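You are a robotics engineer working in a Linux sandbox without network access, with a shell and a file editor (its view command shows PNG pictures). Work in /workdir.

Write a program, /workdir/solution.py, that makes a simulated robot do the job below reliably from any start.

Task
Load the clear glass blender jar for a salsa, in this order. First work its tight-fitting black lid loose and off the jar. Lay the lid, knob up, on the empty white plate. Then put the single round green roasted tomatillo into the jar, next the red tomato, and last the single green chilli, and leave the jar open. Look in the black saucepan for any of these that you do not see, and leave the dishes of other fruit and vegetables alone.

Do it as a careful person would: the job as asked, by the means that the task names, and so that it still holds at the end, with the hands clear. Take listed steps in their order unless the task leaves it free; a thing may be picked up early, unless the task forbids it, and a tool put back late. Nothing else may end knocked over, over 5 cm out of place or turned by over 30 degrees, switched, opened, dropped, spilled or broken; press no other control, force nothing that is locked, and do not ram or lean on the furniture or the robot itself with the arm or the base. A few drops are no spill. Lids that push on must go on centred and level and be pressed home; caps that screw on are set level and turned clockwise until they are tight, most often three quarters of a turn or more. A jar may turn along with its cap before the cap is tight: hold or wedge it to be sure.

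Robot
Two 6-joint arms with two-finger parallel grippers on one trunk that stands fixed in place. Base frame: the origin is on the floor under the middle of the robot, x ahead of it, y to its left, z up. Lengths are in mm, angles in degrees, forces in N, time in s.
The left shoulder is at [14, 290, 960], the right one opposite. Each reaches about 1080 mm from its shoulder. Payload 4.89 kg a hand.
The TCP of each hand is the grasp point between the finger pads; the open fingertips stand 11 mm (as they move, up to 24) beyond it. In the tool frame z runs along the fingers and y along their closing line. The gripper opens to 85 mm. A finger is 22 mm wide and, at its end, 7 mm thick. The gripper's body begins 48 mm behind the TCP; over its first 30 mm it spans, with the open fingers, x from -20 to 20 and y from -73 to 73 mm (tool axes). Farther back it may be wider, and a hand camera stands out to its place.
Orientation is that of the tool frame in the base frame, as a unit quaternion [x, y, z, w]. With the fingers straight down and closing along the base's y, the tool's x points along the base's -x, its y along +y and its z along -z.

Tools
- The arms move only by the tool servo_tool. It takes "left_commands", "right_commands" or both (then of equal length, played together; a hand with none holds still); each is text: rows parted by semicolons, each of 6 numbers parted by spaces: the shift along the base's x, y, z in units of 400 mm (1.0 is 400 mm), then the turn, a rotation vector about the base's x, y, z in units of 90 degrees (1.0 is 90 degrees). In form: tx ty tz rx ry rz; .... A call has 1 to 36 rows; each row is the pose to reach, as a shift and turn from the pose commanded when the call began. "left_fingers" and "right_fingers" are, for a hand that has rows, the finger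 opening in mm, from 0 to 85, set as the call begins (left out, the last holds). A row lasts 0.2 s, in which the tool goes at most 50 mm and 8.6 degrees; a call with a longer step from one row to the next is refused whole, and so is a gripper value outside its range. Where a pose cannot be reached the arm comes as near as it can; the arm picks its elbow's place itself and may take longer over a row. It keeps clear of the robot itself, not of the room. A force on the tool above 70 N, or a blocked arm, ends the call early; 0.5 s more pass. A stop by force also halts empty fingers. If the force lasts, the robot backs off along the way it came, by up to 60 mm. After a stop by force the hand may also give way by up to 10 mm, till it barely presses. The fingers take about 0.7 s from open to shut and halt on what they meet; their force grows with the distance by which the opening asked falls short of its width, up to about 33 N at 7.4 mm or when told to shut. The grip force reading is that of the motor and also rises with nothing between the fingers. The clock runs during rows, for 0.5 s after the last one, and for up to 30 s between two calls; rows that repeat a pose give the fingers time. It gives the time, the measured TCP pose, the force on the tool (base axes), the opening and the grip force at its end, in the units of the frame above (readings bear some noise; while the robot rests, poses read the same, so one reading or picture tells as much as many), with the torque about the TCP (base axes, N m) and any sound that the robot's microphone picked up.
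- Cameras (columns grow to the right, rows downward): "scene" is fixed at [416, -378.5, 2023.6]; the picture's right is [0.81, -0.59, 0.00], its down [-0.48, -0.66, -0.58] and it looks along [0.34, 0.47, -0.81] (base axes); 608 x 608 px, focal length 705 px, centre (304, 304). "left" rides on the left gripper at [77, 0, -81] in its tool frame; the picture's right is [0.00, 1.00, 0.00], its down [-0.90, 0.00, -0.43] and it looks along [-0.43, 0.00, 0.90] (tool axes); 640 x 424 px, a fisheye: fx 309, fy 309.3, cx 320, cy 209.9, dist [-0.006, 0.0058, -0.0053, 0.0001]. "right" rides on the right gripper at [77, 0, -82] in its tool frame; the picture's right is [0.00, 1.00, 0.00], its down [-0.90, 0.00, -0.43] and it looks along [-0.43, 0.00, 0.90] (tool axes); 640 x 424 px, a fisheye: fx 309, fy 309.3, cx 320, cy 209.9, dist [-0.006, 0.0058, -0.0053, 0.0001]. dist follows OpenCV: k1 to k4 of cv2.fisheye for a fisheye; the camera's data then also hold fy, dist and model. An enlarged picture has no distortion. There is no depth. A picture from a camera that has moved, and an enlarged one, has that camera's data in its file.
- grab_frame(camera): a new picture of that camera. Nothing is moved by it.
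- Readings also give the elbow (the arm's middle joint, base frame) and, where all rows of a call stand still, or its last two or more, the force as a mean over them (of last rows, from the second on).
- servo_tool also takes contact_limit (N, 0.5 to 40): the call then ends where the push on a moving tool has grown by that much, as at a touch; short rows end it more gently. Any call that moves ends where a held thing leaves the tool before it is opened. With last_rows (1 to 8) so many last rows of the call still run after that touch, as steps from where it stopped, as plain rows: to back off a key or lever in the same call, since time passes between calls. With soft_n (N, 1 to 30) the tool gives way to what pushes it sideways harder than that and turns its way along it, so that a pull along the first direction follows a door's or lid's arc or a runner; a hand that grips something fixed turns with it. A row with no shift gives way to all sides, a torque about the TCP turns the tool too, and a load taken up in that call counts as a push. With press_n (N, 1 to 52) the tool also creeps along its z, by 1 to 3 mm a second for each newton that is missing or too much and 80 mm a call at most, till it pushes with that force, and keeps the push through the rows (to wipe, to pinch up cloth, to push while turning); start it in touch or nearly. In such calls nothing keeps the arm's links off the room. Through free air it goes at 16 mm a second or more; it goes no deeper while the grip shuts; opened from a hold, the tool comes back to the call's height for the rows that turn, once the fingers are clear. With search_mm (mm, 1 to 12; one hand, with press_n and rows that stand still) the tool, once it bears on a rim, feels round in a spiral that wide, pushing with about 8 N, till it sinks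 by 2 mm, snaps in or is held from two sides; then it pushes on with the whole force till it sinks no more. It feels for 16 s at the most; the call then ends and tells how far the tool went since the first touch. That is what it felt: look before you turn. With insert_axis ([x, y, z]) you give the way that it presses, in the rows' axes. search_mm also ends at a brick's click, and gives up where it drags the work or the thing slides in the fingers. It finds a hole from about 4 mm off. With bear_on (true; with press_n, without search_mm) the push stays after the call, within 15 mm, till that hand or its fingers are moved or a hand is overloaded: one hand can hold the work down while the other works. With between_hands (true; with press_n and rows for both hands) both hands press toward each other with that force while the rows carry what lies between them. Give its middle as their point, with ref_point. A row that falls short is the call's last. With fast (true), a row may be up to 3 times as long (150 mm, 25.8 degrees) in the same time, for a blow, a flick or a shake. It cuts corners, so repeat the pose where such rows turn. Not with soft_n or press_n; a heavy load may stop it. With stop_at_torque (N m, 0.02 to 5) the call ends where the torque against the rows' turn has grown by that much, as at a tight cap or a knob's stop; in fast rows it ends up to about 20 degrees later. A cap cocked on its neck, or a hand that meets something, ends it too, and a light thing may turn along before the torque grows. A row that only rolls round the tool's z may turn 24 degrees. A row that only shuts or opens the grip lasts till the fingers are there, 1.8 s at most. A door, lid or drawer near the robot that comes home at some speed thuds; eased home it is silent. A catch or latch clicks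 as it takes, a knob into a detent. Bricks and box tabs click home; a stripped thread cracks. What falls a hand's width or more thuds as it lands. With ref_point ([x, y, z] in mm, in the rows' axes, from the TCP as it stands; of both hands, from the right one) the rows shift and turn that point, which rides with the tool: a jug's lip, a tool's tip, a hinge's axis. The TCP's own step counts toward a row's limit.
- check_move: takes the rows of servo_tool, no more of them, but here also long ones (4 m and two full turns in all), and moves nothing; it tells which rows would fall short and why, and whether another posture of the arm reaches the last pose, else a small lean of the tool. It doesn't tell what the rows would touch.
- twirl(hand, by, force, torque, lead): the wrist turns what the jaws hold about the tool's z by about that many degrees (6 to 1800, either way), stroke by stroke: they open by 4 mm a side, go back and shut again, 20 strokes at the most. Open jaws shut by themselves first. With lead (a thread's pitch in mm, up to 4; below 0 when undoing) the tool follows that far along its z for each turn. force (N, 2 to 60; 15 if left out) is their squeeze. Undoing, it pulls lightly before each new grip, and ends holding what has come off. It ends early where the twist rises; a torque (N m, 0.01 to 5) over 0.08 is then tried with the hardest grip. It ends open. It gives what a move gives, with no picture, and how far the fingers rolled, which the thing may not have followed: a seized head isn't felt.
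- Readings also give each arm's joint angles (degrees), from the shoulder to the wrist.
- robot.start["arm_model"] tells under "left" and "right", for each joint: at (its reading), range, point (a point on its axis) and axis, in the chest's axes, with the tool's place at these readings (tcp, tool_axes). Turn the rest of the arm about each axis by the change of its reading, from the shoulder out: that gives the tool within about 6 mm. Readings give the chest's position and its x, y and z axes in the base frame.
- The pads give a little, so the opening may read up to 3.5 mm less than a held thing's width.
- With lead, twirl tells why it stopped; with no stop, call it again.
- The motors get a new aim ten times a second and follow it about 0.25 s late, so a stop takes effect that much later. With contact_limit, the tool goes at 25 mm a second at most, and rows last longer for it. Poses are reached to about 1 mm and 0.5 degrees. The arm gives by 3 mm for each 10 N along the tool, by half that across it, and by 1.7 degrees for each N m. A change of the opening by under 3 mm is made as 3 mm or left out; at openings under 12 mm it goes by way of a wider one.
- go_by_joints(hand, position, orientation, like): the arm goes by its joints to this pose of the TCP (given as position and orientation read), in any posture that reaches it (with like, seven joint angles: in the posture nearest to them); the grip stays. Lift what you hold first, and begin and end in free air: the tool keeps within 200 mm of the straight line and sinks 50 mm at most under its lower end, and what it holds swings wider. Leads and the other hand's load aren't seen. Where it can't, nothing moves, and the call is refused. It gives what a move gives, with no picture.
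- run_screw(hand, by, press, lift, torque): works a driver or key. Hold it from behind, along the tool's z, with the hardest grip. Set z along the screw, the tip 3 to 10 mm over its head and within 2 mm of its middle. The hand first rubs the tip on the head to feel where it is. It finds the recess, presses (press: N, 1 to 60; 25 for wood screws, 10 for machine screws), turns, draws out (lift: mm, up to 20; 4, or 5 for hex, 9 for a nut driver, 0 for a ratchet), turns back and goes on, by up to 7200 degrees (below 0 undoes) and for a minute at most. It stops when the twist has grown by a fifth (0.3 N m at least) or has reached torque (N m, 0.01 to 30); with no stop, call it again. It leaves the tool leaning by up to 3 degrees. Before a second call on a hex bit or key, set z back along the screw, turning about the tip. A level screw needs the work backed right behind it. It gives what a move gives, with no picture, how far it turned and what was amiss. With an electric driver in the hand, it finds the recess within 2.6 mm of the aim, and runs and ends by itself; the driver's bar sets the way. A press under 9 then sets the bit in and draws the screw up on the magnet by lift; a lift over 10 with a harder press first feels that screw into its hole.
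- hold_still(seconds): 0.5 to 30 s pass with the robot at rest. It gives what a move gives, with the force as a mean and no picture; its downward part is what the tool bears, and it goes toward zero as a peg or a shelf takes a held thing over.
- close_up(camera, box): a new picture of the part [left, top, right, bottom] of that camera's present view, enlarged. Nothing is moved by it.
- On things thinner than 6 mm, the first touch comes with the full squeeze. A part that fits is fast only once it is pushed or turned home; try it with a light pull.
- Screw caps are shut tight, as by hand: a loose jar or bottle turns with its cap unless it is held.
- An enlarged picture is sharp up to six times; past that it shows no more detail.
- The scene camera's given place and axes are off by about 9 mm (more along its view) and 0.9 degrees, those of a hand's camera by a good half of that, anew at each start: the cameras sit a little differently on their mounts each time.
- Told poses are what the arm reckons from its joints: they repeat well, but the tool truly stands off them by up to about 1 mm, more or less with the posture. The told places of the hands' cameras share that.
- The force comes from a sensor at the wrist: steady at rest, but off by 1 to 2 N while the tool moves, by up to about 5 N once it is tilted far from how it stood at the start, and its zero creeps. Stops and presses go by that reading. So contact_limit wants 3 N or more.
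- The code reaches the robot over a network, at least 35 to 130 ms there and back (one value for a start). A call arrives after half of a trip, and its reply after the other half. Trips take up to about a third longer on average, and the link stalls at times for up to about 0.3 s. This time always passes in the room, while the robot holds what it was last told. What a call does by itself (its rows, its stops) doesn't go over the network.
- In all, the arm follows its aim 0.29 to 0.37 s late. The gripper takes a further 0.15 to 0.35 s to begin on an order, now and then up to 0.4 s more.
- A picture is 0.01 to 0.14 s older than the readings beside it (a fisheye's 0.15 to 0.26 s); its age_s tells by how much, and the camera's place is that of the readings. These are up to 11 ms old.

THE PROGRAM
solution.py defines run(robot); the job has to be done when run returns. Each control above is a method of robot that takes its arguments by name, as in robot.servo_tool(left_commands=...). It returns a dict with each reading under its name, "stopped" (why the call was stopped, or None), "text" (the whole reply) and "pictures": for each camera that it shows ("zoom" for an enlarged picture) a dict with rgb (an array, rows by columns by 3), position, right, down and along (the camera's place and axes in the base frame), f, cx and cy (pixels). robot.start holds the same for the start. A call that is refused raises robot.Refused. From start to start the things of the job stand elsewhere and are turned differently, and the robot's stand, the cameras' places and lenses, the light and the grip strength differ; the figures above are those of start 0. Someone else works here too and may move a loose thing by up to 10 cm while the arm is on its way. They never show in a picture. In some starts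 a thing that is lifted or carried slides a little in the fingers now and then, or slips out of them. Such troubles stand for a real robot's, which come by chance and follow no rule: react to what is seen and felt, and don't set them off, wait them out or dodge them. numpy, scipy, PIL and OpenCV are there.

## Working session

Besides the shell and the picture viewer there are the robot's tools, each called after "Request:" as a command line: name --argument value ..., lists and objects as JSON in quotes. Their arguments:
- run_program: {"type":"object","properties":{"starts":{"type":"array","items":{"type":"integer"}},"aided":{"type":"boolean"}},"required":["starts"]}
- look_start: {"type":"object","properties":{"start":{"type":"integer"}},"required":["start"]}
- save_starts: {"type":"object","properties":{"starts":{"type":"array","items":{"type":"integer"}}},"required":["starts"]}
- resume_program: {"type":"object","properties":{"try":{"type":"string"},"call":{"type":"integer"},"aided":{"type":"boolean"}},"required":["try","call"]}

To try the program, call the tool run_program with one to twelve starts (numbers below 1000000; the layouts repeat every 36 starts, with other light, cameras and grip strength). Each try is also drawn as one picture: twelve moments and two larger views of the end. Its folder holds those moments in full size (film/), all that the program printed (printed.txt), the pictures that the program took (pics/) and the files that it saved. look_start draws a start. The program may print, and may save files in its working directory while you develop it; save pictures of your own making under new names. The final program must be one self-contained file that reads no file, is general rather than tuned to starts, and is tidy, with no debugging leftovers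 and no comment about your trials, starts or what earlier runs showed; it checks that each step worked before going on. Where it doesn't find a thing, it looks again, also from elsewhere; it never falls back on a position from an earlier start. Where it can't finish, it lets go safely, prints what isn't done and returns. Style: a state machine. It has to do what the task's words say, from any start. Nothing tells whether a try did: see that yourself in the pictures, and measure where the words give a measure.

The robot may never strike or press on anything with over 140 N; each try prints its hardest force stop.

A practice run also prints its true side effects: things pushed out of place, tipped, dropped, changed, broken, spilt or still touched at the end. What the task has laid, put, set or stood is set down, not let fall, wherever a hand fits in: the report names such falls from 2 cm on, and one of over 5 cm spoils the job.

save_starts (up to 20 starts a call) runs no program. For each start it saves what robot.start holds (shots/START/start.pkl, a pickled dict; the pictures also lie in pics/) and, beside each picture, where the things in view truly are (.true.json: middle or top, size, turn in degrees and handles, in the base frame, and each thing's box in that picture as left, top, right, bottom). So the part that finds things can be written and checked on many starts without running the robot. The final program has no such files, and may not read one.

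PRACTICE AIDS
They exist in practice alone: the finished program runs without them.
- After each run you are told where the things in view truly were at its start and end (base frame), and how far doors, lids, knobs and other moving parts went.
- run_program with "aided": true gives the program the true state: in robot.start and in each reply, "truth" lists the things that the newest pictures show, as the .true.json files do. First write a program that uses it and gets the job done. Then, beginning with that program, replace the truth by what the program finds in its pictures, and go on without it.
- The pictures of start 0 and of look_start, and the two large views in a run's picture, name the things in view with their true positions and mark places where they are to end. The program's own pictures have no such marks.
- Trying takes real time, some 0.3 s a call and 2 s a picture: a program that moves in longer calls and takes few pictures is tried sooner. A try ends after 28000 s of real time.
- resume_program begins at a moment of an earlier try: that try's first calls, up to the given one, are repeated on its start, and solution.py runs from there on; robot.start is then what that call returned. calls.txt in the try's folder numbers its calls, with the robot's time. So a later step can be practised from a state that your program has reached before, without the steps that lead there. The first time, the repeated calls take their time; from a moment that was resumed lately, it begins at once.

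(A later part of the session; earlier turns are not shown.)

```bash
cd /workdir && ls -la . src dev && cat build.sh && cat src/a_head.py src/b_arm.py src/c_world.py
```

```text
.:
total 108
drwxr-xr-x  9 agent agent  4096 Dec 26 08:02 .
drwxr-xr-x 22 root  root   4096 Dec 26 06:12 ..
-rwxr-xr-x  1 agent agent   252 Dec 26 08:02 build.sh
drwxr-xr-x  2 agent agent  4096 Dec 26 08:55 dev
drwxr-xr-x  2 agent agent  4096 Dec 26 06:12 pics
drwxr-xr-x 45 agent agent  4096 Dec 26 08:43 runs
drwxr-xr-x 38 agent agent  4096 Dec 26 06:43 shots
-rw-r--r--  1 agent agent 67593 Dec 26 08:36 solution.py
drwxr-xr-x  2 agent agent  4096 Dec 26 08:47 src
drwxr-xr-x  3 agent agent  4096 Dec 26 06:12 start0
drwxr-xr-x  2 agent agent  4096 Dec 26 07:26 view

dev:
total 160
drwxr-xr-x 2 agent agent 4096 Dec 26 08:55 .
drwxr-xr-x 9 agent agent 4096 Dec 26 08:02 ..
-rw-r--r-- 1 agent agent 3126 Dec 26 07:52 bott.pkl
-rw-r--r-- 1 agent agent 1345 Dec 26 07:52 bott.py
-rw-r--r-- 1 agent agent  777 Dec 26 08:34 data.py
-rw-r--r-- 1 agent agent  578 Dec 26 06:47 e1.py
-rw-r--r-- 1 agent agent 1317 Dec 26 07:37 e10.py
-rw-r--r-- 1 agent agent  935 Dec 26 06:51 e2.py
-rw-r--r-- 1 agent agent 1104 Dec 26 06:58 e3.py
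-rw-r--r-- 1 agent agent  760 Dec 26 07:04 e4.py
-rw-r--r-- 1 agent agent  831 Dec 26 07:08 e5.py
-rw-r--r-- 1 agent agent 2114 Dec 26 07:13 e6.py
-rw-r--r-- 1 agent agent 1375 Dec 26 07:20 e7.py
-rw-r--r-- 1 agent agent 1032 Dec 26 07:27 e8.py
-rw-r--r-- 1 agent agent  769 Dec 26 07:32 e9.py
-rw-r--r-- 1 agent agent 1597 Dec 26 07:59 feas.py
-rw-r--r-- 1 agent agent  561 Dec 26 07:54 feas2.py
-rw-r--r-- 1 agent agent  502 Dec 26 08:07 feas3.py
-rw-r--r-- 1 agent agent  464 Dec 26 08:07 feas4.py
-rw-r--r-- 1 agent agent 1034 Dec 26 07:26 geo.py
-rw-r--r-- 1 agent agent  337 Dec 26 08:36 hook_collect.py
-rw-r--r-- 1 agent agent 3281 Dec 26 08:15 hook_log.py
-rw-r--r-- 1 agent agent 1964 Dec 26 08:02 hook_truth.py
-rw-r--r-- 1 agent agent  719 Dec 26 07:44 lay.py
-rw-r--r-- 1 agent agent 3908 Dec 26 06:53 lib0.py
-rw-r--r-- 1 agent agent 4122 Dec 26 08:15 mock.py
-rw-r--r-- 1 agent agent  372 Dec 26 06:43 mont.py
-rw-r--r-- 1 agent agent  666 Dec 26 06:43 tab.py
-rw-r--r-- 1 agent agent  610 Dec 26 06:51 tile.py
-rw-r--r-- 1 agent agent  871 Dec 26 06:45 util.py
-rw-r--r-- 1 agent agent 1894 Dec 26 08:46 v1.py
-rw-r--r-- 1 agent agent  860 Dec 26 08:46 v2.py
-rw-r--r-- 1 agent agent  658 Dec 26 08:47 v3.py
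-rw-r--r-- 1 agent agent 1817 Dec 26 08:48 v4.py
-rw-r--r-- 1 agent agent  492 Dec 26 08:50 v5.py
-rw-r--r-- 1 agent agent 1930 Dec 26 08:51 v6.py
-rw-r--r-- 1 agent agent  797 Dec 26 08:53 v7.py
-rw-r--r-- 1 agent agent  953 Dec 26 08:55 v8.py
-rw-r--r-- 1 agent agent 3761 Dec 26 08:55 vis.py

src:
total 100
drwxr-xr-x 2 agent agent  4096 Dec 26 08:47 .
drwxr-xr-x 9 agent agent  4096 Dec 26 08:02 ..
-rw-r--r-- 1 agent agent  4490 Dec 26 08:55 a_head.py
-rw-r--r-- 1 agent agent  4843 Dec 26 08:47 b_arm.py
-rw-r--r-- 1 agent agent  7230 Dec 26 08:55 c_world.py
-rw-r--r-- 1 agent agent 12494 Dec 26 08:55 d_plan.py
-rw-r--r-- 1 agent agent 14966 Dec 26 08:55 e_see.py
-rw-r--r-- 1 agent agent  4410 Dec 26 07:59 f_drive.py
-rw-r--r-- 1 agent agent 28309 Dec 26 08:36 g_job.py
#!/bin/bash
# build.sh [hooks...] : solution.py = src + dev hooks
cd /workdir; cat src/[a-g]_*.py > solution.py
for h in "$@"; do cat dev/hook_$h.py >> solution.py; done
python -c "import ast;ast.parse(open('solution.py').read())" && wc -l solution.py
"""Load the blender jar for a salsa.

The lid is pulled off by its knob while the other hand holds the jar's handle, and is laid on the plate.
Then the tomatillo, the tomato and the chilli go into the jar, in that order.

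Lengths are in mm, angles in degrees and forces in N, all in the robot's base frame.
"""
import heapq
from collections import Counter
from dataclasses import dataclass, field, replace
from enum import Enum

import cv2
import numpy as np
from scipy import ndimage
from scipy.optimize import least_squares
from scipy.spatial.transform import Rotation

# ---------------------------------------------------------------- the kitchen and its things

COUNTER_X, COUNTER_Z = 480.0, 900.0  # nothing of the kitchen is nearer than COUNTER_X
GRATE_Z = 946.0
CUPBOARD_X, CUPBOARD_Z = 900.0, 1500.0

COLLAR_R, COLLAR_Z = 49.0, 925.0
RIM_R, RIM_Z = 73.0, 1135.0
JAR_WALL, WALL_LEAN = 6.0, 5.5
HANDLE_R, HANDLE_Z, HANDLE_HALF = 106.5, 1051.0, 9.0
HANDLE_CORNERS = ((76.0, 1117.0), (110.8, 1112.0), (102.0, 988.0), (62.0, 978.0))  # radius and height
LID_R, LID_Z = 76.0, 1149.0
KNOB_R, KNOB_Z = 20.5, 1168.0
LID_HEIGHT = 41.0  # from the lid's underside to the middle of its knob
PLATE_R, PLATE_Z, PLATE_WELL_Z = 106.0, 922.0, 904.0
PAN_R, PAN_Z, PAN_FLOOR_R, PAN_FLOOR_Z = 107.0, 1035.0, 97.0, 947.0


@dataclass(frozen=True)
class Kind:
    """What an ingredient is like."""
    name: str
    length: float
    width: float
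    height: float
    reds: tuple     # the range of log(red / green) on it
    yellows: tuple  # the range of log(green / blue)
    tone: tuple     # the weights of log red, green and blue in which it exceeds what it lies on

    @property
    def is_long(self):
        return self.length > 1.2 * self.width


TOMATILLO = Kind("tomatillo", 37.0, 36.0, 34.0, (-0.16, 0.05), (0.2, 0.6), (-3.0, 9.0, -6.0))
TOMATO = Kind("tomato", 68.0, 47.0, 50.0, (0.5, 1.5), (-0.02, 0.35), (3.5, -3.5, 0.0))
CHILLI = Kind("chilli", 66.0, 26.0, 24.0, (-0.7, -0.13), (0.1, 0.7), (-6.0, 8.0, -2.0))
RECIPE = (TOMATILLO, TOMATO, CHILLI)

# ---------------------------------------------------------------- geometry

UP = np.array([0.0, 0.0, 1.0])


def norm(v):
    return np.linalg.norm(v, axis=-1)


def dot(a, b):
    return (a * b).sum(-1)


def unit(v):
    return v / np.maximum(norm(v), 1e-9)[..., None]


def wrap(angle):
    return (angle + 180.0) % 360.0 - 180.0


def heading(yaw):
    """The level unit vector(s) at this angle from the base's x."""
    yaw = np.radians(yaw)
    return np.stack([np.cos(yaw), np.sin(yaw), np.zeros_like(yaw)], -1)


def bearing(v):
    return np.degrees(np.arctan2(v[..., 1], v[..., 0]))


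def at_height(point, z):
    return np.array([point[0], point[1], z], float)


def yawed(angle):
    """Rotation matrices about the vertical."""
    x = heading(np.asarray(angle, float))
    return np.stack([x, np.cross(UP, x), np.broadcast_to(UP, x.shape)], -1)


def grid(*axes):
    """Every combination of the given values, as one flat array for each."""
    return [a.ravel() for a in np.meshgrid(*(np.asarray(a, float) for a in axes), indexing="ij")]


def tool_frames(yaw, pitch, roll):
    """Tool frames whose fingers head to yaw and dip by pitch; at roll 0 the camera is on the lower side."""
    yaw, pitch, roll = np.broadcast_arrays(*(np.asarray(a, float) for a in (yaw, pitch, roll)))
    pitch, roll = np.radians(pitch)[..., None], np.radians(roll)[..., None]
    z = heading(yaw) * np.cos(pitch) - UP * np.sin(pitch)
    side = heading(yaw + 90.0)
    x = np.cross(side, z) * np.cos(roll) + side * np.sin(roll)
    return np.stack([x, np.cross(z, x), z], -1)


def turn_between(a, b):
    """The angle between two (stacks of) frames."""
    return np.degrees(np.arccos(np.clip(((a * b).sum((-1, -2)) - 1.0) / 2.0, -1.0, 1.0)))


def segment_distance(points, a, b):
    a, b = np.asarray(a, float), np.asarray(b, float)
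    share = np.clip(dot(points - a, b - a) / max(dot(b - a, b - a), 1e-9), 0.0, 1.0)
    return norm(points - a - share[..., None] * (b - a))


def post_distance(points, middle, radius, top):
    """Signed distance to an upright cylinder."""
    out = norm(points[..., :2] - middle[:2]) - radius
    over = points[..., 2] - top
    return np.hypot(np.maximum(out, 0.0), np.maximum(over, 0.0)) + np.minimum(np.maximum(out, over), 0.0)


def profile(points, middle):
    """Radius and height of points about an upright axis."""
    return np.stack([norm(points[..., :2] - middle[:2]), points[..., 2]], -1)


# ---------------------------------------------------------------- the arms

HANDS = ("left", "right")
SIDE = {"left": 1.0, "right": -1.0}
OTHER = {"left": "right", "right": "left"}
UPPER_ARM, FOREARM, WRIST_SIDE, WRIST_RISE, WRIST_TO_TCP = 425.0, 392.0, 134.0, 100.0, 242.0
JOINT_LOW = np.array([-160.0, -88.0, 17.0, -58.0, 14.0, -172.0])
JOINT_HIGH = np.array([160.0, 105.0, 155.0, 265.0, 166.0, 172.0])
OPEN = 85.0
CAMERA_PLACE = np.array([77.0, 0.0, -81.4])


def arm_base(hand):
    return np.array([60.0, 420.0 * SIDE[hand], 960.0])


def joints_for(hand, position, frame):
    """The six joint angles that give these tool poses; NaN where the arm is too short."""
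    side, x, z = SIDE[hand], frame[..., 0], frame[..., 2]
    wrist = position - WRIST_TO_TCP * z - arm_base(hand)
    with np.errstate(invalid="ignore"):
        swing = bearing(wrist) + side * np.degrees(np.arcsin(WRIST_SIDE / norm(wrist[..., :2])))
        out, across = heading(swing), heading(swing + 90.0)
        rise = unit(np.cross(z, across))
        far, high = dot(wrist - WRIST_RISE * rise, out), (wrist - WRIST_RISE * rise)[..., 2]
        bend = np.arccos((far ** 2 + high ** 2 - UPPER_ARM ** 2 - FOREARM ** 2) / (2 * UPPER_ARM * FOREARM))
    lean = np.arctan2(far, high) - np.arctan2(FOREARM * np.sin(bend), UPPER_ARM + FOREARM * np.cos(bend))
    nod = lean + bend + np.arctan2(rise[..., 2], dot(rise, out))
    tilt = np.arccos(np.clip(-side * dot(z, across), -1.0, 1.0))
    roll = side * np.arctan2(dot(np.cross(rise, x), z), -dot(rise, x))
    return np.degrees(np.stack([-side * np.radians(swing), lean, bend, nod, tilt, roll], -1))


def within_range(joints):
    return ((joints >= JOINT_LOW) & (joints <= JOINT_HIGH)).all(-1)


def arm_shape(hand, joints):
    """Tool position, tool frame and the arm's links (start, end, radius, sphere count) at these joint angles."""
    side, base = SIDE[hand], arm_base(hand)
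    out, across = heading(-side * joints[..., 0]), heading(90.0 - side * joints[..., 0])
    lean, bend, nod, tilt, roll = (np.radians(joints[..., i:i + 1]) for i in range(1, 6))
    elbow = base + UPPER_ARM * (np.sin(lean) * out + np.cos(lean) * UP)
    joint = elbow + FOREARM * (np.sin(lean + bend) * out + np.cos(lean + bend) * UP)
    rise = np.cos(nod - lean - bend) * out + np.sin(nod - lean - bend) * UP
    inward = -side * across
    wrist = joint + WRIST_SIDE * inward + WRIST_RISE * rise
    z = np.cos(tilt) * inward + np.sin(tilt) * np.cross(across, rise)
    x = -np.cos(roll) * rise + side * np.sin(roll) * np.cross(z, rise)
    links = ((base + WRIST_SIDE * inward, elbow + WRIST_SIDE * inward, 62.0, 5),
             (elbow, joint, 44.0, 9),
             (joint - 15.0 * inward, joint + WRIST_SIDE * inward, 43.0, 5),
             (wrist - 112.0 * rise, wrist + 12.0 * rise, 43.0, 4),
             (wrist - 22.0 * z, wrist + 112.0 * z, 42.0, 5))
    return wrist + WRIST_TO_TCP * z, np.stack([x, np.cross(z, x), z], -1), links


def fingertip(opening):
    """How far the fingertips stand beyond the TCP."""
    return np.sqrt(57.5 ** 2 - (opening / 2 - 5.5) ** 2) - 33.0


def pad_corners(opening):
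    return np.stack(grid([-11, 11], [-opening / 2 - 7, opening / 2 + 7], [fingertip(opening)]), -1)


def hand_spheres(opening):
    """Spheres (x, y, z, radius) in the tool frame that cover the gripper and its camera."""
    half, tip = opening / 2, fingertip(opening)
    knuckle = np.array([half + 23.0, tip - 51.0])
    crank = np.array([61.0 + 0.05 * opening, -93.0 + 0.2 * (OPEN - opening)])
    pivot = np.array([13.0, -80.0])
    finger = [(7.5, half + 3.5, tip - back, 3.8) for back in (3.5, 14.0, 25.0)]
    finger += [(5.0, half + 9.0, tip - 35.0, 9.0), (6.0, *knuckle, 8.5), (6.0, *crank, 9.0),
               (6.0, *(knuckle + crank) / 2, 8.5), (12.0, half + 5.0, tip - 47.0, 8.5),
               (12.0, *(pivot + (half + 5.0, tip - 47.0)) / 2, 8.5)]
    spheres = [(sx * x, sy * y, z, r) for x, y, z, r in finger for sx in (-1, 1) for sy in (-1, 1)]
    spheres += [(0, y, -85, 26) for y in (-20, 20)] + [(0, 0, -112, 39), (54, 0, -116, 15)]
    spheres += [(x, y, z, 12) for x, z in ((78, -95), (90, -99), (86, -110)) for y in (-7, 7)]
    return np.array(spheres, float)


def body_spheres(hand, joints, opening, load=None):
    """Middles and radii of the spheres that cover an arm, its hand and the load (spheres in the tool frame)."""
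    position, frame, links = arm_shape(hand, joints)
    tool = hand_spheres(opening) if load is None else np.vstack([hand_spheres(opening), load])
    middles = [a[..., None, :] + np.linspace(0, 1, n)[:, None] * (b - a)[..., None, :] for a, b, _, n in links]
    middles.append(position[..., None, :] + tool[:, :3] @ np.swapaxes(frame, -1, -2))
    return np.concatenate(middles, -2), np.concatenate([np.full(n, r) for _, _, r, n in links] + [tool[:, 3]])


# ---------------------------------------------------------------- what is known about the room

@dataclass
class Item:
    """An ingredient where it lies."""
    kind: Kind
    middle: np.ndarray
    yaw: float = 0.0

    def core(self):
        half = heading(self.yaw) * (self.kind.length - self.kind.width) / 2
        return self.middle - half, self.middle + half

    def distance(self, points):
        return segment_distance(points, *self.core()) - self.kind.width / 2

    def spheres(self):
        return np.c_[np.linspace(*self.core(), 3), np.full(3, self.kind.width / 2)]


def lid_spheres(knob):
    rings = [knob + radius * heading(np.arange(0.0, 360.0, step)) - 29.0 * UP for radius, step in ((66, 18), (35, 60))]
    return np.c_[np.vstack(rings), np.full(26, 12.0)]


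@dataclass
class World:
    jar: np.ndarray = None      # a point of the jar's axis
    handle: float = None        # the bearing of its handle
    knob: np.ndarray = None     # the middle of the lid's knob, None while the lid is held
    plate: np.ndarray = None
    pan: np.ndarray = None
    corner: np.ndarray = None   # where the counter's front meets the stove, which lies at smaller y
    items: dict = field(default_factory=dict)
    clutter: list = field(default_factory=list)  # upright cylinders: (middle, radius, top)

    @property
    def lid_is_on(self):
        return self.knob is not None and self.knob[2] > RIM_Z

    @property
    def lid_is_laid(self):
        return (self.knob is not None and not self.lid_is_on
                and norm(self.knob[:2] - self.plate[:2]) < PLATE_R - LID_R)

    def without(self, kind):
        return replace(self, items={k: item for k, item in self.items.items() if k != kind})

    def gap(self, points, *but):
        """The distance from points to the nearest thing, leaving out those named."""
        return np.min([distance() for name, distance in self.distances(points).items() if name not in but], 0)

    def ground(self, points):
        """The height of what things at these places lie on."""
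        height = np.where(points[..., 1] < self.corner[1] - 20.0, GRATE_Z, COUNTER_Z)
        for middle, radius, floor in ((self.pan, PAN_R, PAN_FLOOR_Z), (self.plate, PLATE_R - 10.0, PLATE_WELL_Z)):
            if middle is not None:
                height = np.where(norm(points[..., :2] - middle[:2]) < radius, floor, height)
        return height

    def distances(self, points):
        """Functions, by the obstacle's name, that give the distance from these points to it."""
        x, y, z = points[..., 0], points[..., 1], points[..., 2]
        parts = {"counter": lambda: np.maximum(z - COUNTER_Z, COUNTER_X - x),
                 "cupboard": lambda: np.maximum(CUPBOARD_X - x, CUPBOARD_Z - z)}
        if self.corner is not None:
            parts["stove"] = lambda: np.maximum(np.maximum(z - GRATE_Z, y - self.corner[1]), COUNTER_X - x)
        if self.jar is not None:
            parts["jar"] = lambda: self.jar_distance(points)
            parts["handle"] = lambda: self.handle_distance(points)
        if self.knob is not None:
            parts["lid"] = lambda: np.maximum(post_distance(points, self.knob, LID_R, self.knob[2] - KNOB_Z + LID_Z),
                                              self.knob[2] - LID_HEIGHT - z)
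            parts["knob"] = lambda: np.maximum(post_distance(points, self.knob, KNOB_R, self.knob[2] + 5.0),
                                               self.knob[2] - LID_HEIGHT - z)
        if self.plate is not None:
            parts["plate"] = lambda: post_distance(points, self.plate, PLATE_R, PLATE_Z)
        if self.pan is not None:
            parts["pan"] = lambda: segment_distance(profile(points, self.pan), (PAN_FLOOR_R, PAN_FLOOR_Z),
                                                    (PAN_R - 2.0, PAN_Z - 2.0)) - 2.5
        if self.clutter:
            parts["clutter"] = lambda: np.min([post_distance(points, *post) for post in self.clutter], 0)
        for kind, item in self.items.items():
            parts[kind.name] = lambda item=item: item.distance(points)
        return parts

    def jar_distance(self, points):
        half = JAR_WALL / 2
        return segment_distance(profile(points, self.jar), (COLLAR_R + 1.0 - half, COUNTER_Z),
                                (RIM_R - half, RIM_Z - half)) - half

    def handle_distance(self, points):
        """While the handle's bearing is unknown, it counts as standing all round the jar."""
        flat, aside = profile(points, self.jar), 0.0
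        if self.handle is not None:
            offset = points - self.jar
            flat = np.stack([offset @ heading(self.handle), points[..., 2]], -1)
            aside = offset @ heading(self.handle + 90.0)
        gaps = [segment_distance(flat, a, b) for a, b in zip(HANDLE_CORNERS, HANDLE_CORNERS[1:])]
        return np.hypot(np.min(gaps, 0), aside) - HANDLE_HALF


ARM_GAP = 12.0      # extra room between the two arms
TOUCH = np.inf      # the allowance for an obstacle that may be touched
PAD_EASE = 12.0     # the pads may come this much nearer to the worktop than to things whose places are measured


@dataclass
class Space:
    """The room that one arm has, with its fingers at one opening and, perhaps, a load."""
    world: World
    hand: str
    opening: float
    other: tuple = None         # the other arm's spheres
    load: np.ndarray = None
    allow: dict = field(default_factory=dict)  # by an obstacle's name, how much nearer it may be approached

    def allowing(self, **allow):
        return replace(self, allow={**self.allow, **allow})

    def clearance(self, joints):
        """The least gap to any obstacle, for each row of joint angles; very low where they are out of range."""
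        result = np.full(len(joints), -1e3)
        usable = np.flatnonzero(within_range(joints))
        for first in range(0, len(usable), 400):
            rows = usable[first:first + 400]
            middles, radii = body_spheres(self.hand, joints[rows], self.opening, self.load)
            ease = PAD_EASE * (radii < 4.0)
            gaps = [distance() + self.allow.get(name, 0.0) + (ease if name in ("counter", "stove") else 0.0)
                    for name, distance in self.world.distances(middles).items() if self.allow.get(name) != TOUCH]
            if self.other is not None:
                others, sizes = self.other
                squares = dot(middles, middles)[..., None] - 2.0 * middles @ others.T + dot(others, others)
                gaps.append((np.sqrt(np.maximum(squares, 0.0)) - sizes).min(-1) - ARM_GAP)
            result[rows] = (np.min(gaps, 0) - radii).min(-1)
        return result

    def along(self, positions, frames, shifts):
        """For each pose, the least clearance while the tool is moved by each of the shifts in turn."""
        least, before = np.full(len(positions), np.inf), None
        for shift in shifts:
            joints = joints_for(self.hand, positions + shift, frames)
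            if before is not None:
                least[~(np.abs(joints - before).max(-1) < 60.0)] = -1e3
            alive = least > -5.0
            least[alive] = np.minimum(least[alive], self.clearance(joints[alive]))
            before = joints
        return least
```

```bash
cd /workdir && cat src/d_plan.py src/f_drive.py
```

```text
# ---------------------------------------------------------------- choosing poses and ways

ROUND = np.arange(0.0, 360.0, 5.0)
RELEASE_GAP = 14.0


@dataclass
class Reach:
    """A tool pose, and the way (a shift) from it to the pose from which it is approached."""
    hand: str
    position: np.ndarray
    frame: np.ndarray
    way_out: np.ndarray
    score: float

    @property
    def before(self):
        return self.position + self.way_out


def reach_ease(joints):
    """Up to 0 for postures that are well within the arm's ranges, lower near their ends."""
    slack = np.minimum(joints - JOINT_LOW, JOINT_HIGH - joints)
    return np.nan_to_num((np.minimum(slack - (10, 10, 14, 10, 12, 10), 0.0) * (1, 1, 0.6, 1, 0.5, 0.4)).sum(-1),
                         nan=-1e3)


def best_reach(space, positions, frames, ways_out, merit, least, plenty, now=None):
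    """Of many poses, the one with the best sum of merit, clearance (from least to plenty) and ease, or None."""
    joints = joints_for(space.hand, positions, frames)
    merit = merit + reach_ease(joints)
    if now is not None:
        merit = merit - 0.025 * np.nan_to_num(np.abs(joints - now)).max(-1)
    order = np.flatnonzero(within_range(joints))
    order = order[np.argsort(-merit[order])]
    ways_out = np.broadcast_to(ways_out, positions.shape)
    best = None
    for first in range(0, len(order), 250):
        rows = order[first:first + 250]
        if best is not None and merit[rows[0]] + plenty <= best.score:
            break
        room = space.along(positions[rows], frames[rows], [ways_out[rows] * s for s in (0, 0.2, 0.45, 0.7, 1)])
        score = np.where(room >= least, merit[rows] + np.minimum(room, plenty), -np.inf)
        top = np.argmax(score)
        if np.isfinite(score[top]) and (best is None or score[top] > best.score):
            row = rows[top]
            best = Reach(space.hand, positions[row], frames[row], ways_out[row], score[top])
    return best


def frames_toward(hand, point, pitches, rolls, spread=80, step=10):
    """Tool frames that head roughly from the arm toward a point, with their pitch."""
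    ahead = bearing(point - arm_base(hand))
    yaw, pitch, roll = grid(ahead + np.arange(-spread, spread + 1, step), pitches, rolls)
    return tool_frames(yaw, pitch, roll), pitch


def pinch_positions(middle, frames, width, floor, gap):
    """TCP positions that put a thing's middle between the pads, raised till the fingertips clear its floor."""
    positions = middle - frames[..., 2] * (fingertip(width) - 14.0)
    lowest = positions[:, 2] + (frames[:, 2, :] @ pad_corners(width).T).min(-1)
    return positions + np.maximum(floor + gap - lowest, 0.0)[:, None] * UP


def spread_for(kind):
    """The opening with which an ingredient is approached."""
    return max(kind.width + 23.0, 56.0)


def plan_pick(space, item, now=None):
    """The best way to pinch an ingredient across its waist."""
    kind = item.kind
    space = replace(space, opening=spread_for(kind)).allowing(**{kind.name: 6.0})
    frames, pitch = frames_toward(space.hand, item.middle, np.arange(25, 101, 5), np.arange(-180, 180, 5), 90, 7.5)
    closing = frames[..., 1]
    slope = np.degrees(np.arcsin(np.abs(closing[:, 2])))
    askew = np.degrees(np.arcsin(np.abs(unit(closing * (1, 1, 0)) @ heading(item.yaw)))) * kind.is_long
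    keep = (slope < 0.55 * kind.height) & (askew < 42.0)
    frames, pitch, slope, askew = frames[keep], pitch[keep], slope[keep], askew[keep]
    positions = pinch_positions(item.middle, frames, kind.width, item.middle[2] - kind.height / 2, 3.0)
    merit = -0.04 * slope ** 2 - 0.015 * askew ** 2 - 0.08 * np.abs(pitch - 85.0)
    options = []
    for way_out, bonus in ((-90.0 * frames[..., 2], 0.0), (75.0 * UP, -3.0)):
        hidden = is_hidden(space.world, positions + way_out + frames @ CAMERA_PLACE, item.middle)
        options.append(best_reach(space, positions, frames, way_out, merit + bonus - 8.0 * hidden, 3.0, 14.0, now))
    return max((o for o in options if o), key=lambda o: o.score, default=None)


def is_hidden(world, cameras, point):
    """Whether the pan's wall stands between each camera and the point."""
    if world.pan is None:
        return np.zeros(len(cameras), bool)
    sight = point + np.linspace(0.12, 0.8, 18)[:, None, None] * (cameras - point)
    return world.distances(sight)["pan"]().min(0) < 14.0


def plan_drop(space, kind, held, now=None):
    """The best pose, as deep as the hand fits, from which an ingredient (at `held` in the tool frame) is let go."""
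    jar = space.world.jar
    frames, _ = frames_toward(space.hand, jar, np.arange(15, 91, 7.5), np.arange(-180, 180, 15), 60, 15)
    frames = frames[np.abs(frames[:, 2, 1]) < 0.3]
    room = RIM_R - JAR_WALL - kind.length / 2 - 8.0
    index, height, short = grid(np.arange(len(frames)), RIM_Z + np.array([-70, -55, -40, -25, -10, 5, 20, 35]),
                                np.array([0.0, 0.5, 1.0]) * min(room, 30.0))
    frames = frames[index.astype(int)]
    toward_arm = unit((arm_base(space.hand) - jar) * (1, 1, 0))
    middles = at_height(jar, 0.0) + height[:, None] * UP + short[:, None] * toward_arm
    ways_out = np.maximum(RIM_Z + kind.height / 2 + 35.0 - height, 25.0)[:, None] * UP
    merit = -0.09 * (height - RIM_Z) - 0.15 * short
    space = replace(space, opening=kind.width + RELEASE_GAP)
    return best_reach(space, middles - frames @ held, frames, ways_out, merit, 7.0, 14.0, now)


def plan_put(space, spots, merit, held, frame, now=None):
    """The best pose that brings the point `held` of the tool to one of the spots, tilted as in the given frame."""
    spot, turn = grid(np.arange(len(spots)), ROUND[::2])
    spot, frames = spot.astype(int), yawed(turn) @ frame
    return best_reach(space, spots[spot] - frames @ held, frames, 60.0 * UP, merit[spot], 2.0, 14.0, now)


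@dataclass
class Grips:
    """A few ways to grip something that stands round an upright axis, each at all the bearings in ROUND."""
    positions: np.ndarray
    frames: np.ndarray
    ways_out: np.ndarray
    merit: np.ndarray

    @classmethod
    def about(cls, axis, positions, frames, ways_out, merit):
        turns = yawed(ROUND)
        return cls(axis + np.einsum("aij,kj->kai", turns, positions - axis), turns @ frames[:, None],
                   np.einsum("aij,kj->kai", turns, ways_out), merit[:, None] + 0.0 * ROUND)

    def rate(self, space, shifts=(0.0,)):
        """Clearance and ease of each grip and of its way in, the least over the given shifts."""
        positions, frames, ways = (a.reshape(-1, *a.shape[2:]) for a in (self.positions, self.frames, self.ways_out))
        room = np.min([space.along(positions + shift, frames, [ways * s for s in (0, 0.3, 0.65, 1)])
                       for shift in shifts], 0)
        ease = np.min([reach_ease(joints_for(space.hand, positions + shift + ways * s, frames))
                       for shift in shifts for s in (0, 1)], 0)
        return room.reshape(self.merit.shape), ease.reshape(self.merit.shape)

    def scores(self, room, ease):
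        return np.where(room >= 5.0, self.merit + np.minimum(room, 14.0) + ease, -np.inf)

    def best(self, hand, scores, now=None):
        if now is not None:
            scores = scores - 0.025 * np.nan_to_num(np.abs(joints_for(hand, self.positions, self.frames) - now)).max(-1)
        top = np.unravel_index(np.argmax(scores), scores.shape)
        if not np.isfinite(scores[top]):
            return None
        return Reach(hand, self.positions[top], self.frames[top], self.ways_out[top], scores[top])


def knob_grips(knob):
    pitch, roll = grid([30, 40, 50, 60, 70, 80, 90], [0, 180])
    frames = tool_frames(0.0, pitch, roll)
    positions = pinch_positions(knob, frames, 2 * KNOB_R, knob[2] - KNOB_Z + LID_Z, 5.0)
    return Grips.about(knob, positions, frames, -85.0 * frames[..., 2], -0.2 * (90.0 - pitch))


def handle_grips(jar):
    """Grips on the handle's upright bar; the second index is the handle's bearing."""
    askew, pitch, roll = grid([-12, 0, 12], [8, 18, 30, 42], [0, 180])
    frames = tool_frames(180.0 + askew, pitch, roll)
    bar = at_height(jar + HANDLE_R * heading(0.0), HANDLE_Z)
    merit = -0.3 * np.abs(askew) - 0.1 * np.abs(pitch - 18.0)
    return Grips.about(jar, bar - 6.0 * frames[..., 2], frames, -90.0 * frames[..., 2], merit)


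def rim_grips(jar):
    """Grips with one finger inside the jar's wall and one outside it, as deep as the fingers' links allow."""
    yaw, pitch, roll = grid([-90, 90], [35, 43, 52, 62, 75, 90], [0, 180])
    frames = Rotation.from_euler("y", WALL_LEAN, degrees=True).as_matrix() @ tool_frames(yaw, pitch, roll)
    sin, cos = np.sin(np.radians(pitch))[:, None], np.cos(np.radians(pitch))[:, None]
    wall = at_height(jar + (RIM_R - 3.0) * heading(0.0), RIM_Z)
    positions = (wall + np.maximum(10.0 + 12.0 * cos - 23.0 * sin, -2.0) * UP
                 - np.maximum(24.0 * cos - 11.0 * sin - 3.0, 0.0) * heading(yaw))
    return Grips.about(jar, positions, frames, 24.0 * sin * UP - 32.0 * frames[..., 2], -0.3 * (90.0 - pitch))


def plan_stroke(space, grips, wanted, now=None):
    """A grip from which the jar can be turned as far as may be toward the wanted angle: (reach, angle) or None."""
    sense, step = int(np.sign(wanted)), ROUND[1]
    at_start = grips.scores(*grips.rate(space))
    on_the_way = grips.scores(*grips.rate(space.allowing(handle=TOUCH)))
    joints = joints_for(space.hand, grips.positions, grips.frames)
    on_the_way[~(np.abs(joints - np.roll(joints, sense, 1)).max(-1) < 25.0)] = -np.inf
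    best, worst = None, at_start
    for count in range(1, int(np.ceil(abs(wanted) / step)) + 1):
        worst = np.minimum(worst, np.roll(on_the_way, -sense * count, 1))
        angle = min(count * step, abs(wanted))
        reach = grips.best(space.hand, worst + 0.35 * angle + 6.0 * (angle == abs(wanted)), now)
        if reach is not None and (best is None or reach.score > best[0].score):
            best = reach, sense * angle
    return best


def find_way(space, start, goal, margin, least_x=None):
    """Joint angles to pass, from start to goal, that keep the margin clear wherever the ends allow it; or None."""
    ends = np.array([start, goal])
    places, frames, _ = arm_shape(space.hand, ends)
    ends = np.clip(ends, JOINT_LOW, JOINT_HIGH)
    room = space.clearance(ends)

    def is_free(joints):
        positions = arm_shape(space.hand, joints)[0]
        eased = room - 1.5 + 0.12 * norm(positions[:, None] - places)
        free = space.clearance(joints) >= np.minimum(margin, eased.min(-1))
        return free if least_x is None else free & (positions[:, 0] >= least_x)

    def edge_is_free(a, b):
        count = int(np.abs(b - a) @ (1, 1, 0.7, 0.4, 0.35, 0.15) / 1.3) + 3
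        joints = a + np.linspace(0, 1, count)[:, None] * (b - a)
        return is_free(joints[2::5]).all() and is_free(joints).all()

    if edge_is_free(*ends):
        return [start, goal]
    rise, back, aside = grid([0, 60, 130, 220, 320], [0, 80, 180, 300], [-100, 0, 100])
    nodes = []
    for share in (0.0, 0.5, 1.0):
        place, frame, _ = arm_shape(space.hand, ends[0] + share * (ends[1] - ends[0]))
        ahead = bearing(place - arm_base(space.hand))
        shifts = rise[:, None] * UP - back[:, None] * heading(ahead) + aside[:, None] * heading(ahead + 90.0)
        nodes.append(joints_for(space.hand, place + shifts, frame))
    nodes = np.vstack(nodes)
    nodes = nodes[within_range(nodes)]
    nodes = np.vstack([ends, nodes[is_free(nodes)]])
    positions = arm_shape(space.hand, nodes)[0]
    cost = norm(positions[:, None] - positions) + 1.5 * np.abs(nodes[:, None] - nodes).max(-1) + 40.0
    queue, came_from, tested = [(cost[0, 1], 0.0, 0, 0)], {}, 0
    while queue and tested < 1500:
        _, so_far, node, parent = heapq.heappop(queue)
        if node in came_from:
            continue
        tested += 1
        if node != parent and not edge_is_free(nodes[parent], nodes[node]):
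            continue
        came_from[node] = parent
        if node == 1:
            way = [1]
            while way[-1] != 0:
                way.append(came_from[way[-1]])
            return [start] + [nodes[i] for i in way[-2:0:-1]] + [goal]
        for other in range(len(nodes)):
            if other not in came_from:
                length = so_far + cost[node, other]
                heapq.heappush(queue, (length + 1.4 * cost[other, 1] * (other != 1), length, other, node))
    return None


# ---------------------------------------------------------------- moving the robot

class Trouble(Exception):
    """A step did not work."""


class Driver:
    """The robot's controls, in absolute poses, and its newest readings."""
    MAX_ROWS = 36

    def __init__(self, robot):
        self.robot = robot
        self.readings = dict(robot.start)
        self.asked = {hand: OPEN for hand in HANDS}

    def pose(self, hand):
        frame = Rotation.from_quat(self.readings[hand + "_orientation"]).as_matrix()
        return np.array(self.readings[hand + "_position"], float), frame

    def joints(self, hand):
        return np.array(self.readings[hand + "_joint angles"], float)[[0, 1, 3, 4, 5, 6]]

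    def opening(self, hand):
        return self.readings[hand + "_opening"]

    def grip_force(self, hand):
        return self.readings[hand + "_grip_force"]

    def load(self, hand):
        """The downward force on the hand at rest."""
        self.readings.update(self.robot.hold_still(seconds=0.5))
        return -self.readings.get(hand + "_mean force", self.readings[hand + "_wrist_force"])[2]

    def servo(self, hand, rows, fingers=None, **options):
        """One call of servo_tool. Tells whether it was stopped."""
        options[hand + "_commands"] = ";".join(" ".join(f"{v:.5f}" for v in row) for row in rows)
        if fingers is not None:
            options[hand + "_fingers"] = self.asked[hand] = float(np.clip(fingers, 0.0, OPEN))
        try:
            self.readings.update(self.robot.servo_tool(**options))
        except self.robot.Refused as refusal:
            raise Trouble(f"a move was refused: {refusal}") from refusal
        return bool(self.readings["stopped"])

    def fingers(self, hand, opening):
        for _ in range(2):
            if not self.servo(hand, np.zeros((1, 6)), opening):
                break

    def follow(self, hand, positions, frames, step=42.0, turn=7.0, fingers=None, **options):
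        """Go along closely spaced poses, at most `step` and `turn` a row. Tells whether the end was reached."""
        joints = np.nan_to_num(joints_for(hand, positions, frames))
        rows = np.max([norm(np.diff(positions, axis=0)) / step, turn_between(frames[1:], frames[:-1]) / turn,
                       np.abs(wrap(np.diff(joints, axis=0))).max(-1).clip(0.0, 4.0) / 9.0], 0)
        progress = np.r_[0.0, np.cumsum(rows)]
        marks = np.r_[np.arange(progress[-1] - 0.45, 0.0, -1.0)[::-1], progress[-1], progress[-1]]
        picks = list(np.searchsorted(progress, marks).clip(0, len(progress) - 1))
        while picks:
            position, frame = self.pose(hand)
            turned = np.maximum.accumulate(turn_between(frames[picks], frame))
            count = int(np.clip((turned < 160.0).sum(), 1, self.MAX_ROWS - 2))
            part, picks = picks[:count], picks[count:]
            part += part[-1:] * (2 if picks else 0)
            turns = Rotation.from_matrix(frames[part] @ frame.T).as_rotvec(degrees=True)
            stopped = self.servo(hand, np.c_[(positions[part] - position) / 400.0, turns / 90.0], fingers, **options)
            fingers = None
            position, frame = self.pose(hand)
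            if stopped or norm(position - positions[part[-1]]) > 7.0 or turn_between(frame, frames[part[-1]]) > 3.0:
                return False
        return True

    def line(self, hand, position, frame=None, **options):
        start, start_frame = self.pose(hand)
        turn = Rotation.from_matrix((start_frame if frame is None else frame) @ start_frame.T).as_rotvec()
        share = np.linspace(0.0, 1.0, 200)[:, None]
        return self.follow(hand, start + share * (position - start),
                           Rotation.from_rotvec(share * turn).as_matrix() @ start_frame, **options)

    def shift(self, hand, by, **options):
        return self.line(hand, self.pose(hand)[0] + by, **options)

    def arc(self, hand, axis, angle, **options):
        start, frame = self.pose(hand)
        turns = yawed(np.linspace(0.0, angle, 400))
        return self.follow(hand, axis + turns @ (start - axis), turns @ frame, **options)

    def travel(self, hand, way, **options):
        """Go through joint angles."""
        joints = np.vstack([np.linspace(a, b, 400) for a, b in zip(way, way[1:])])
        positions, frames, _ = arm_shape(hand, joints)
        return self.follow(hand, positions, frames, **options)
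```

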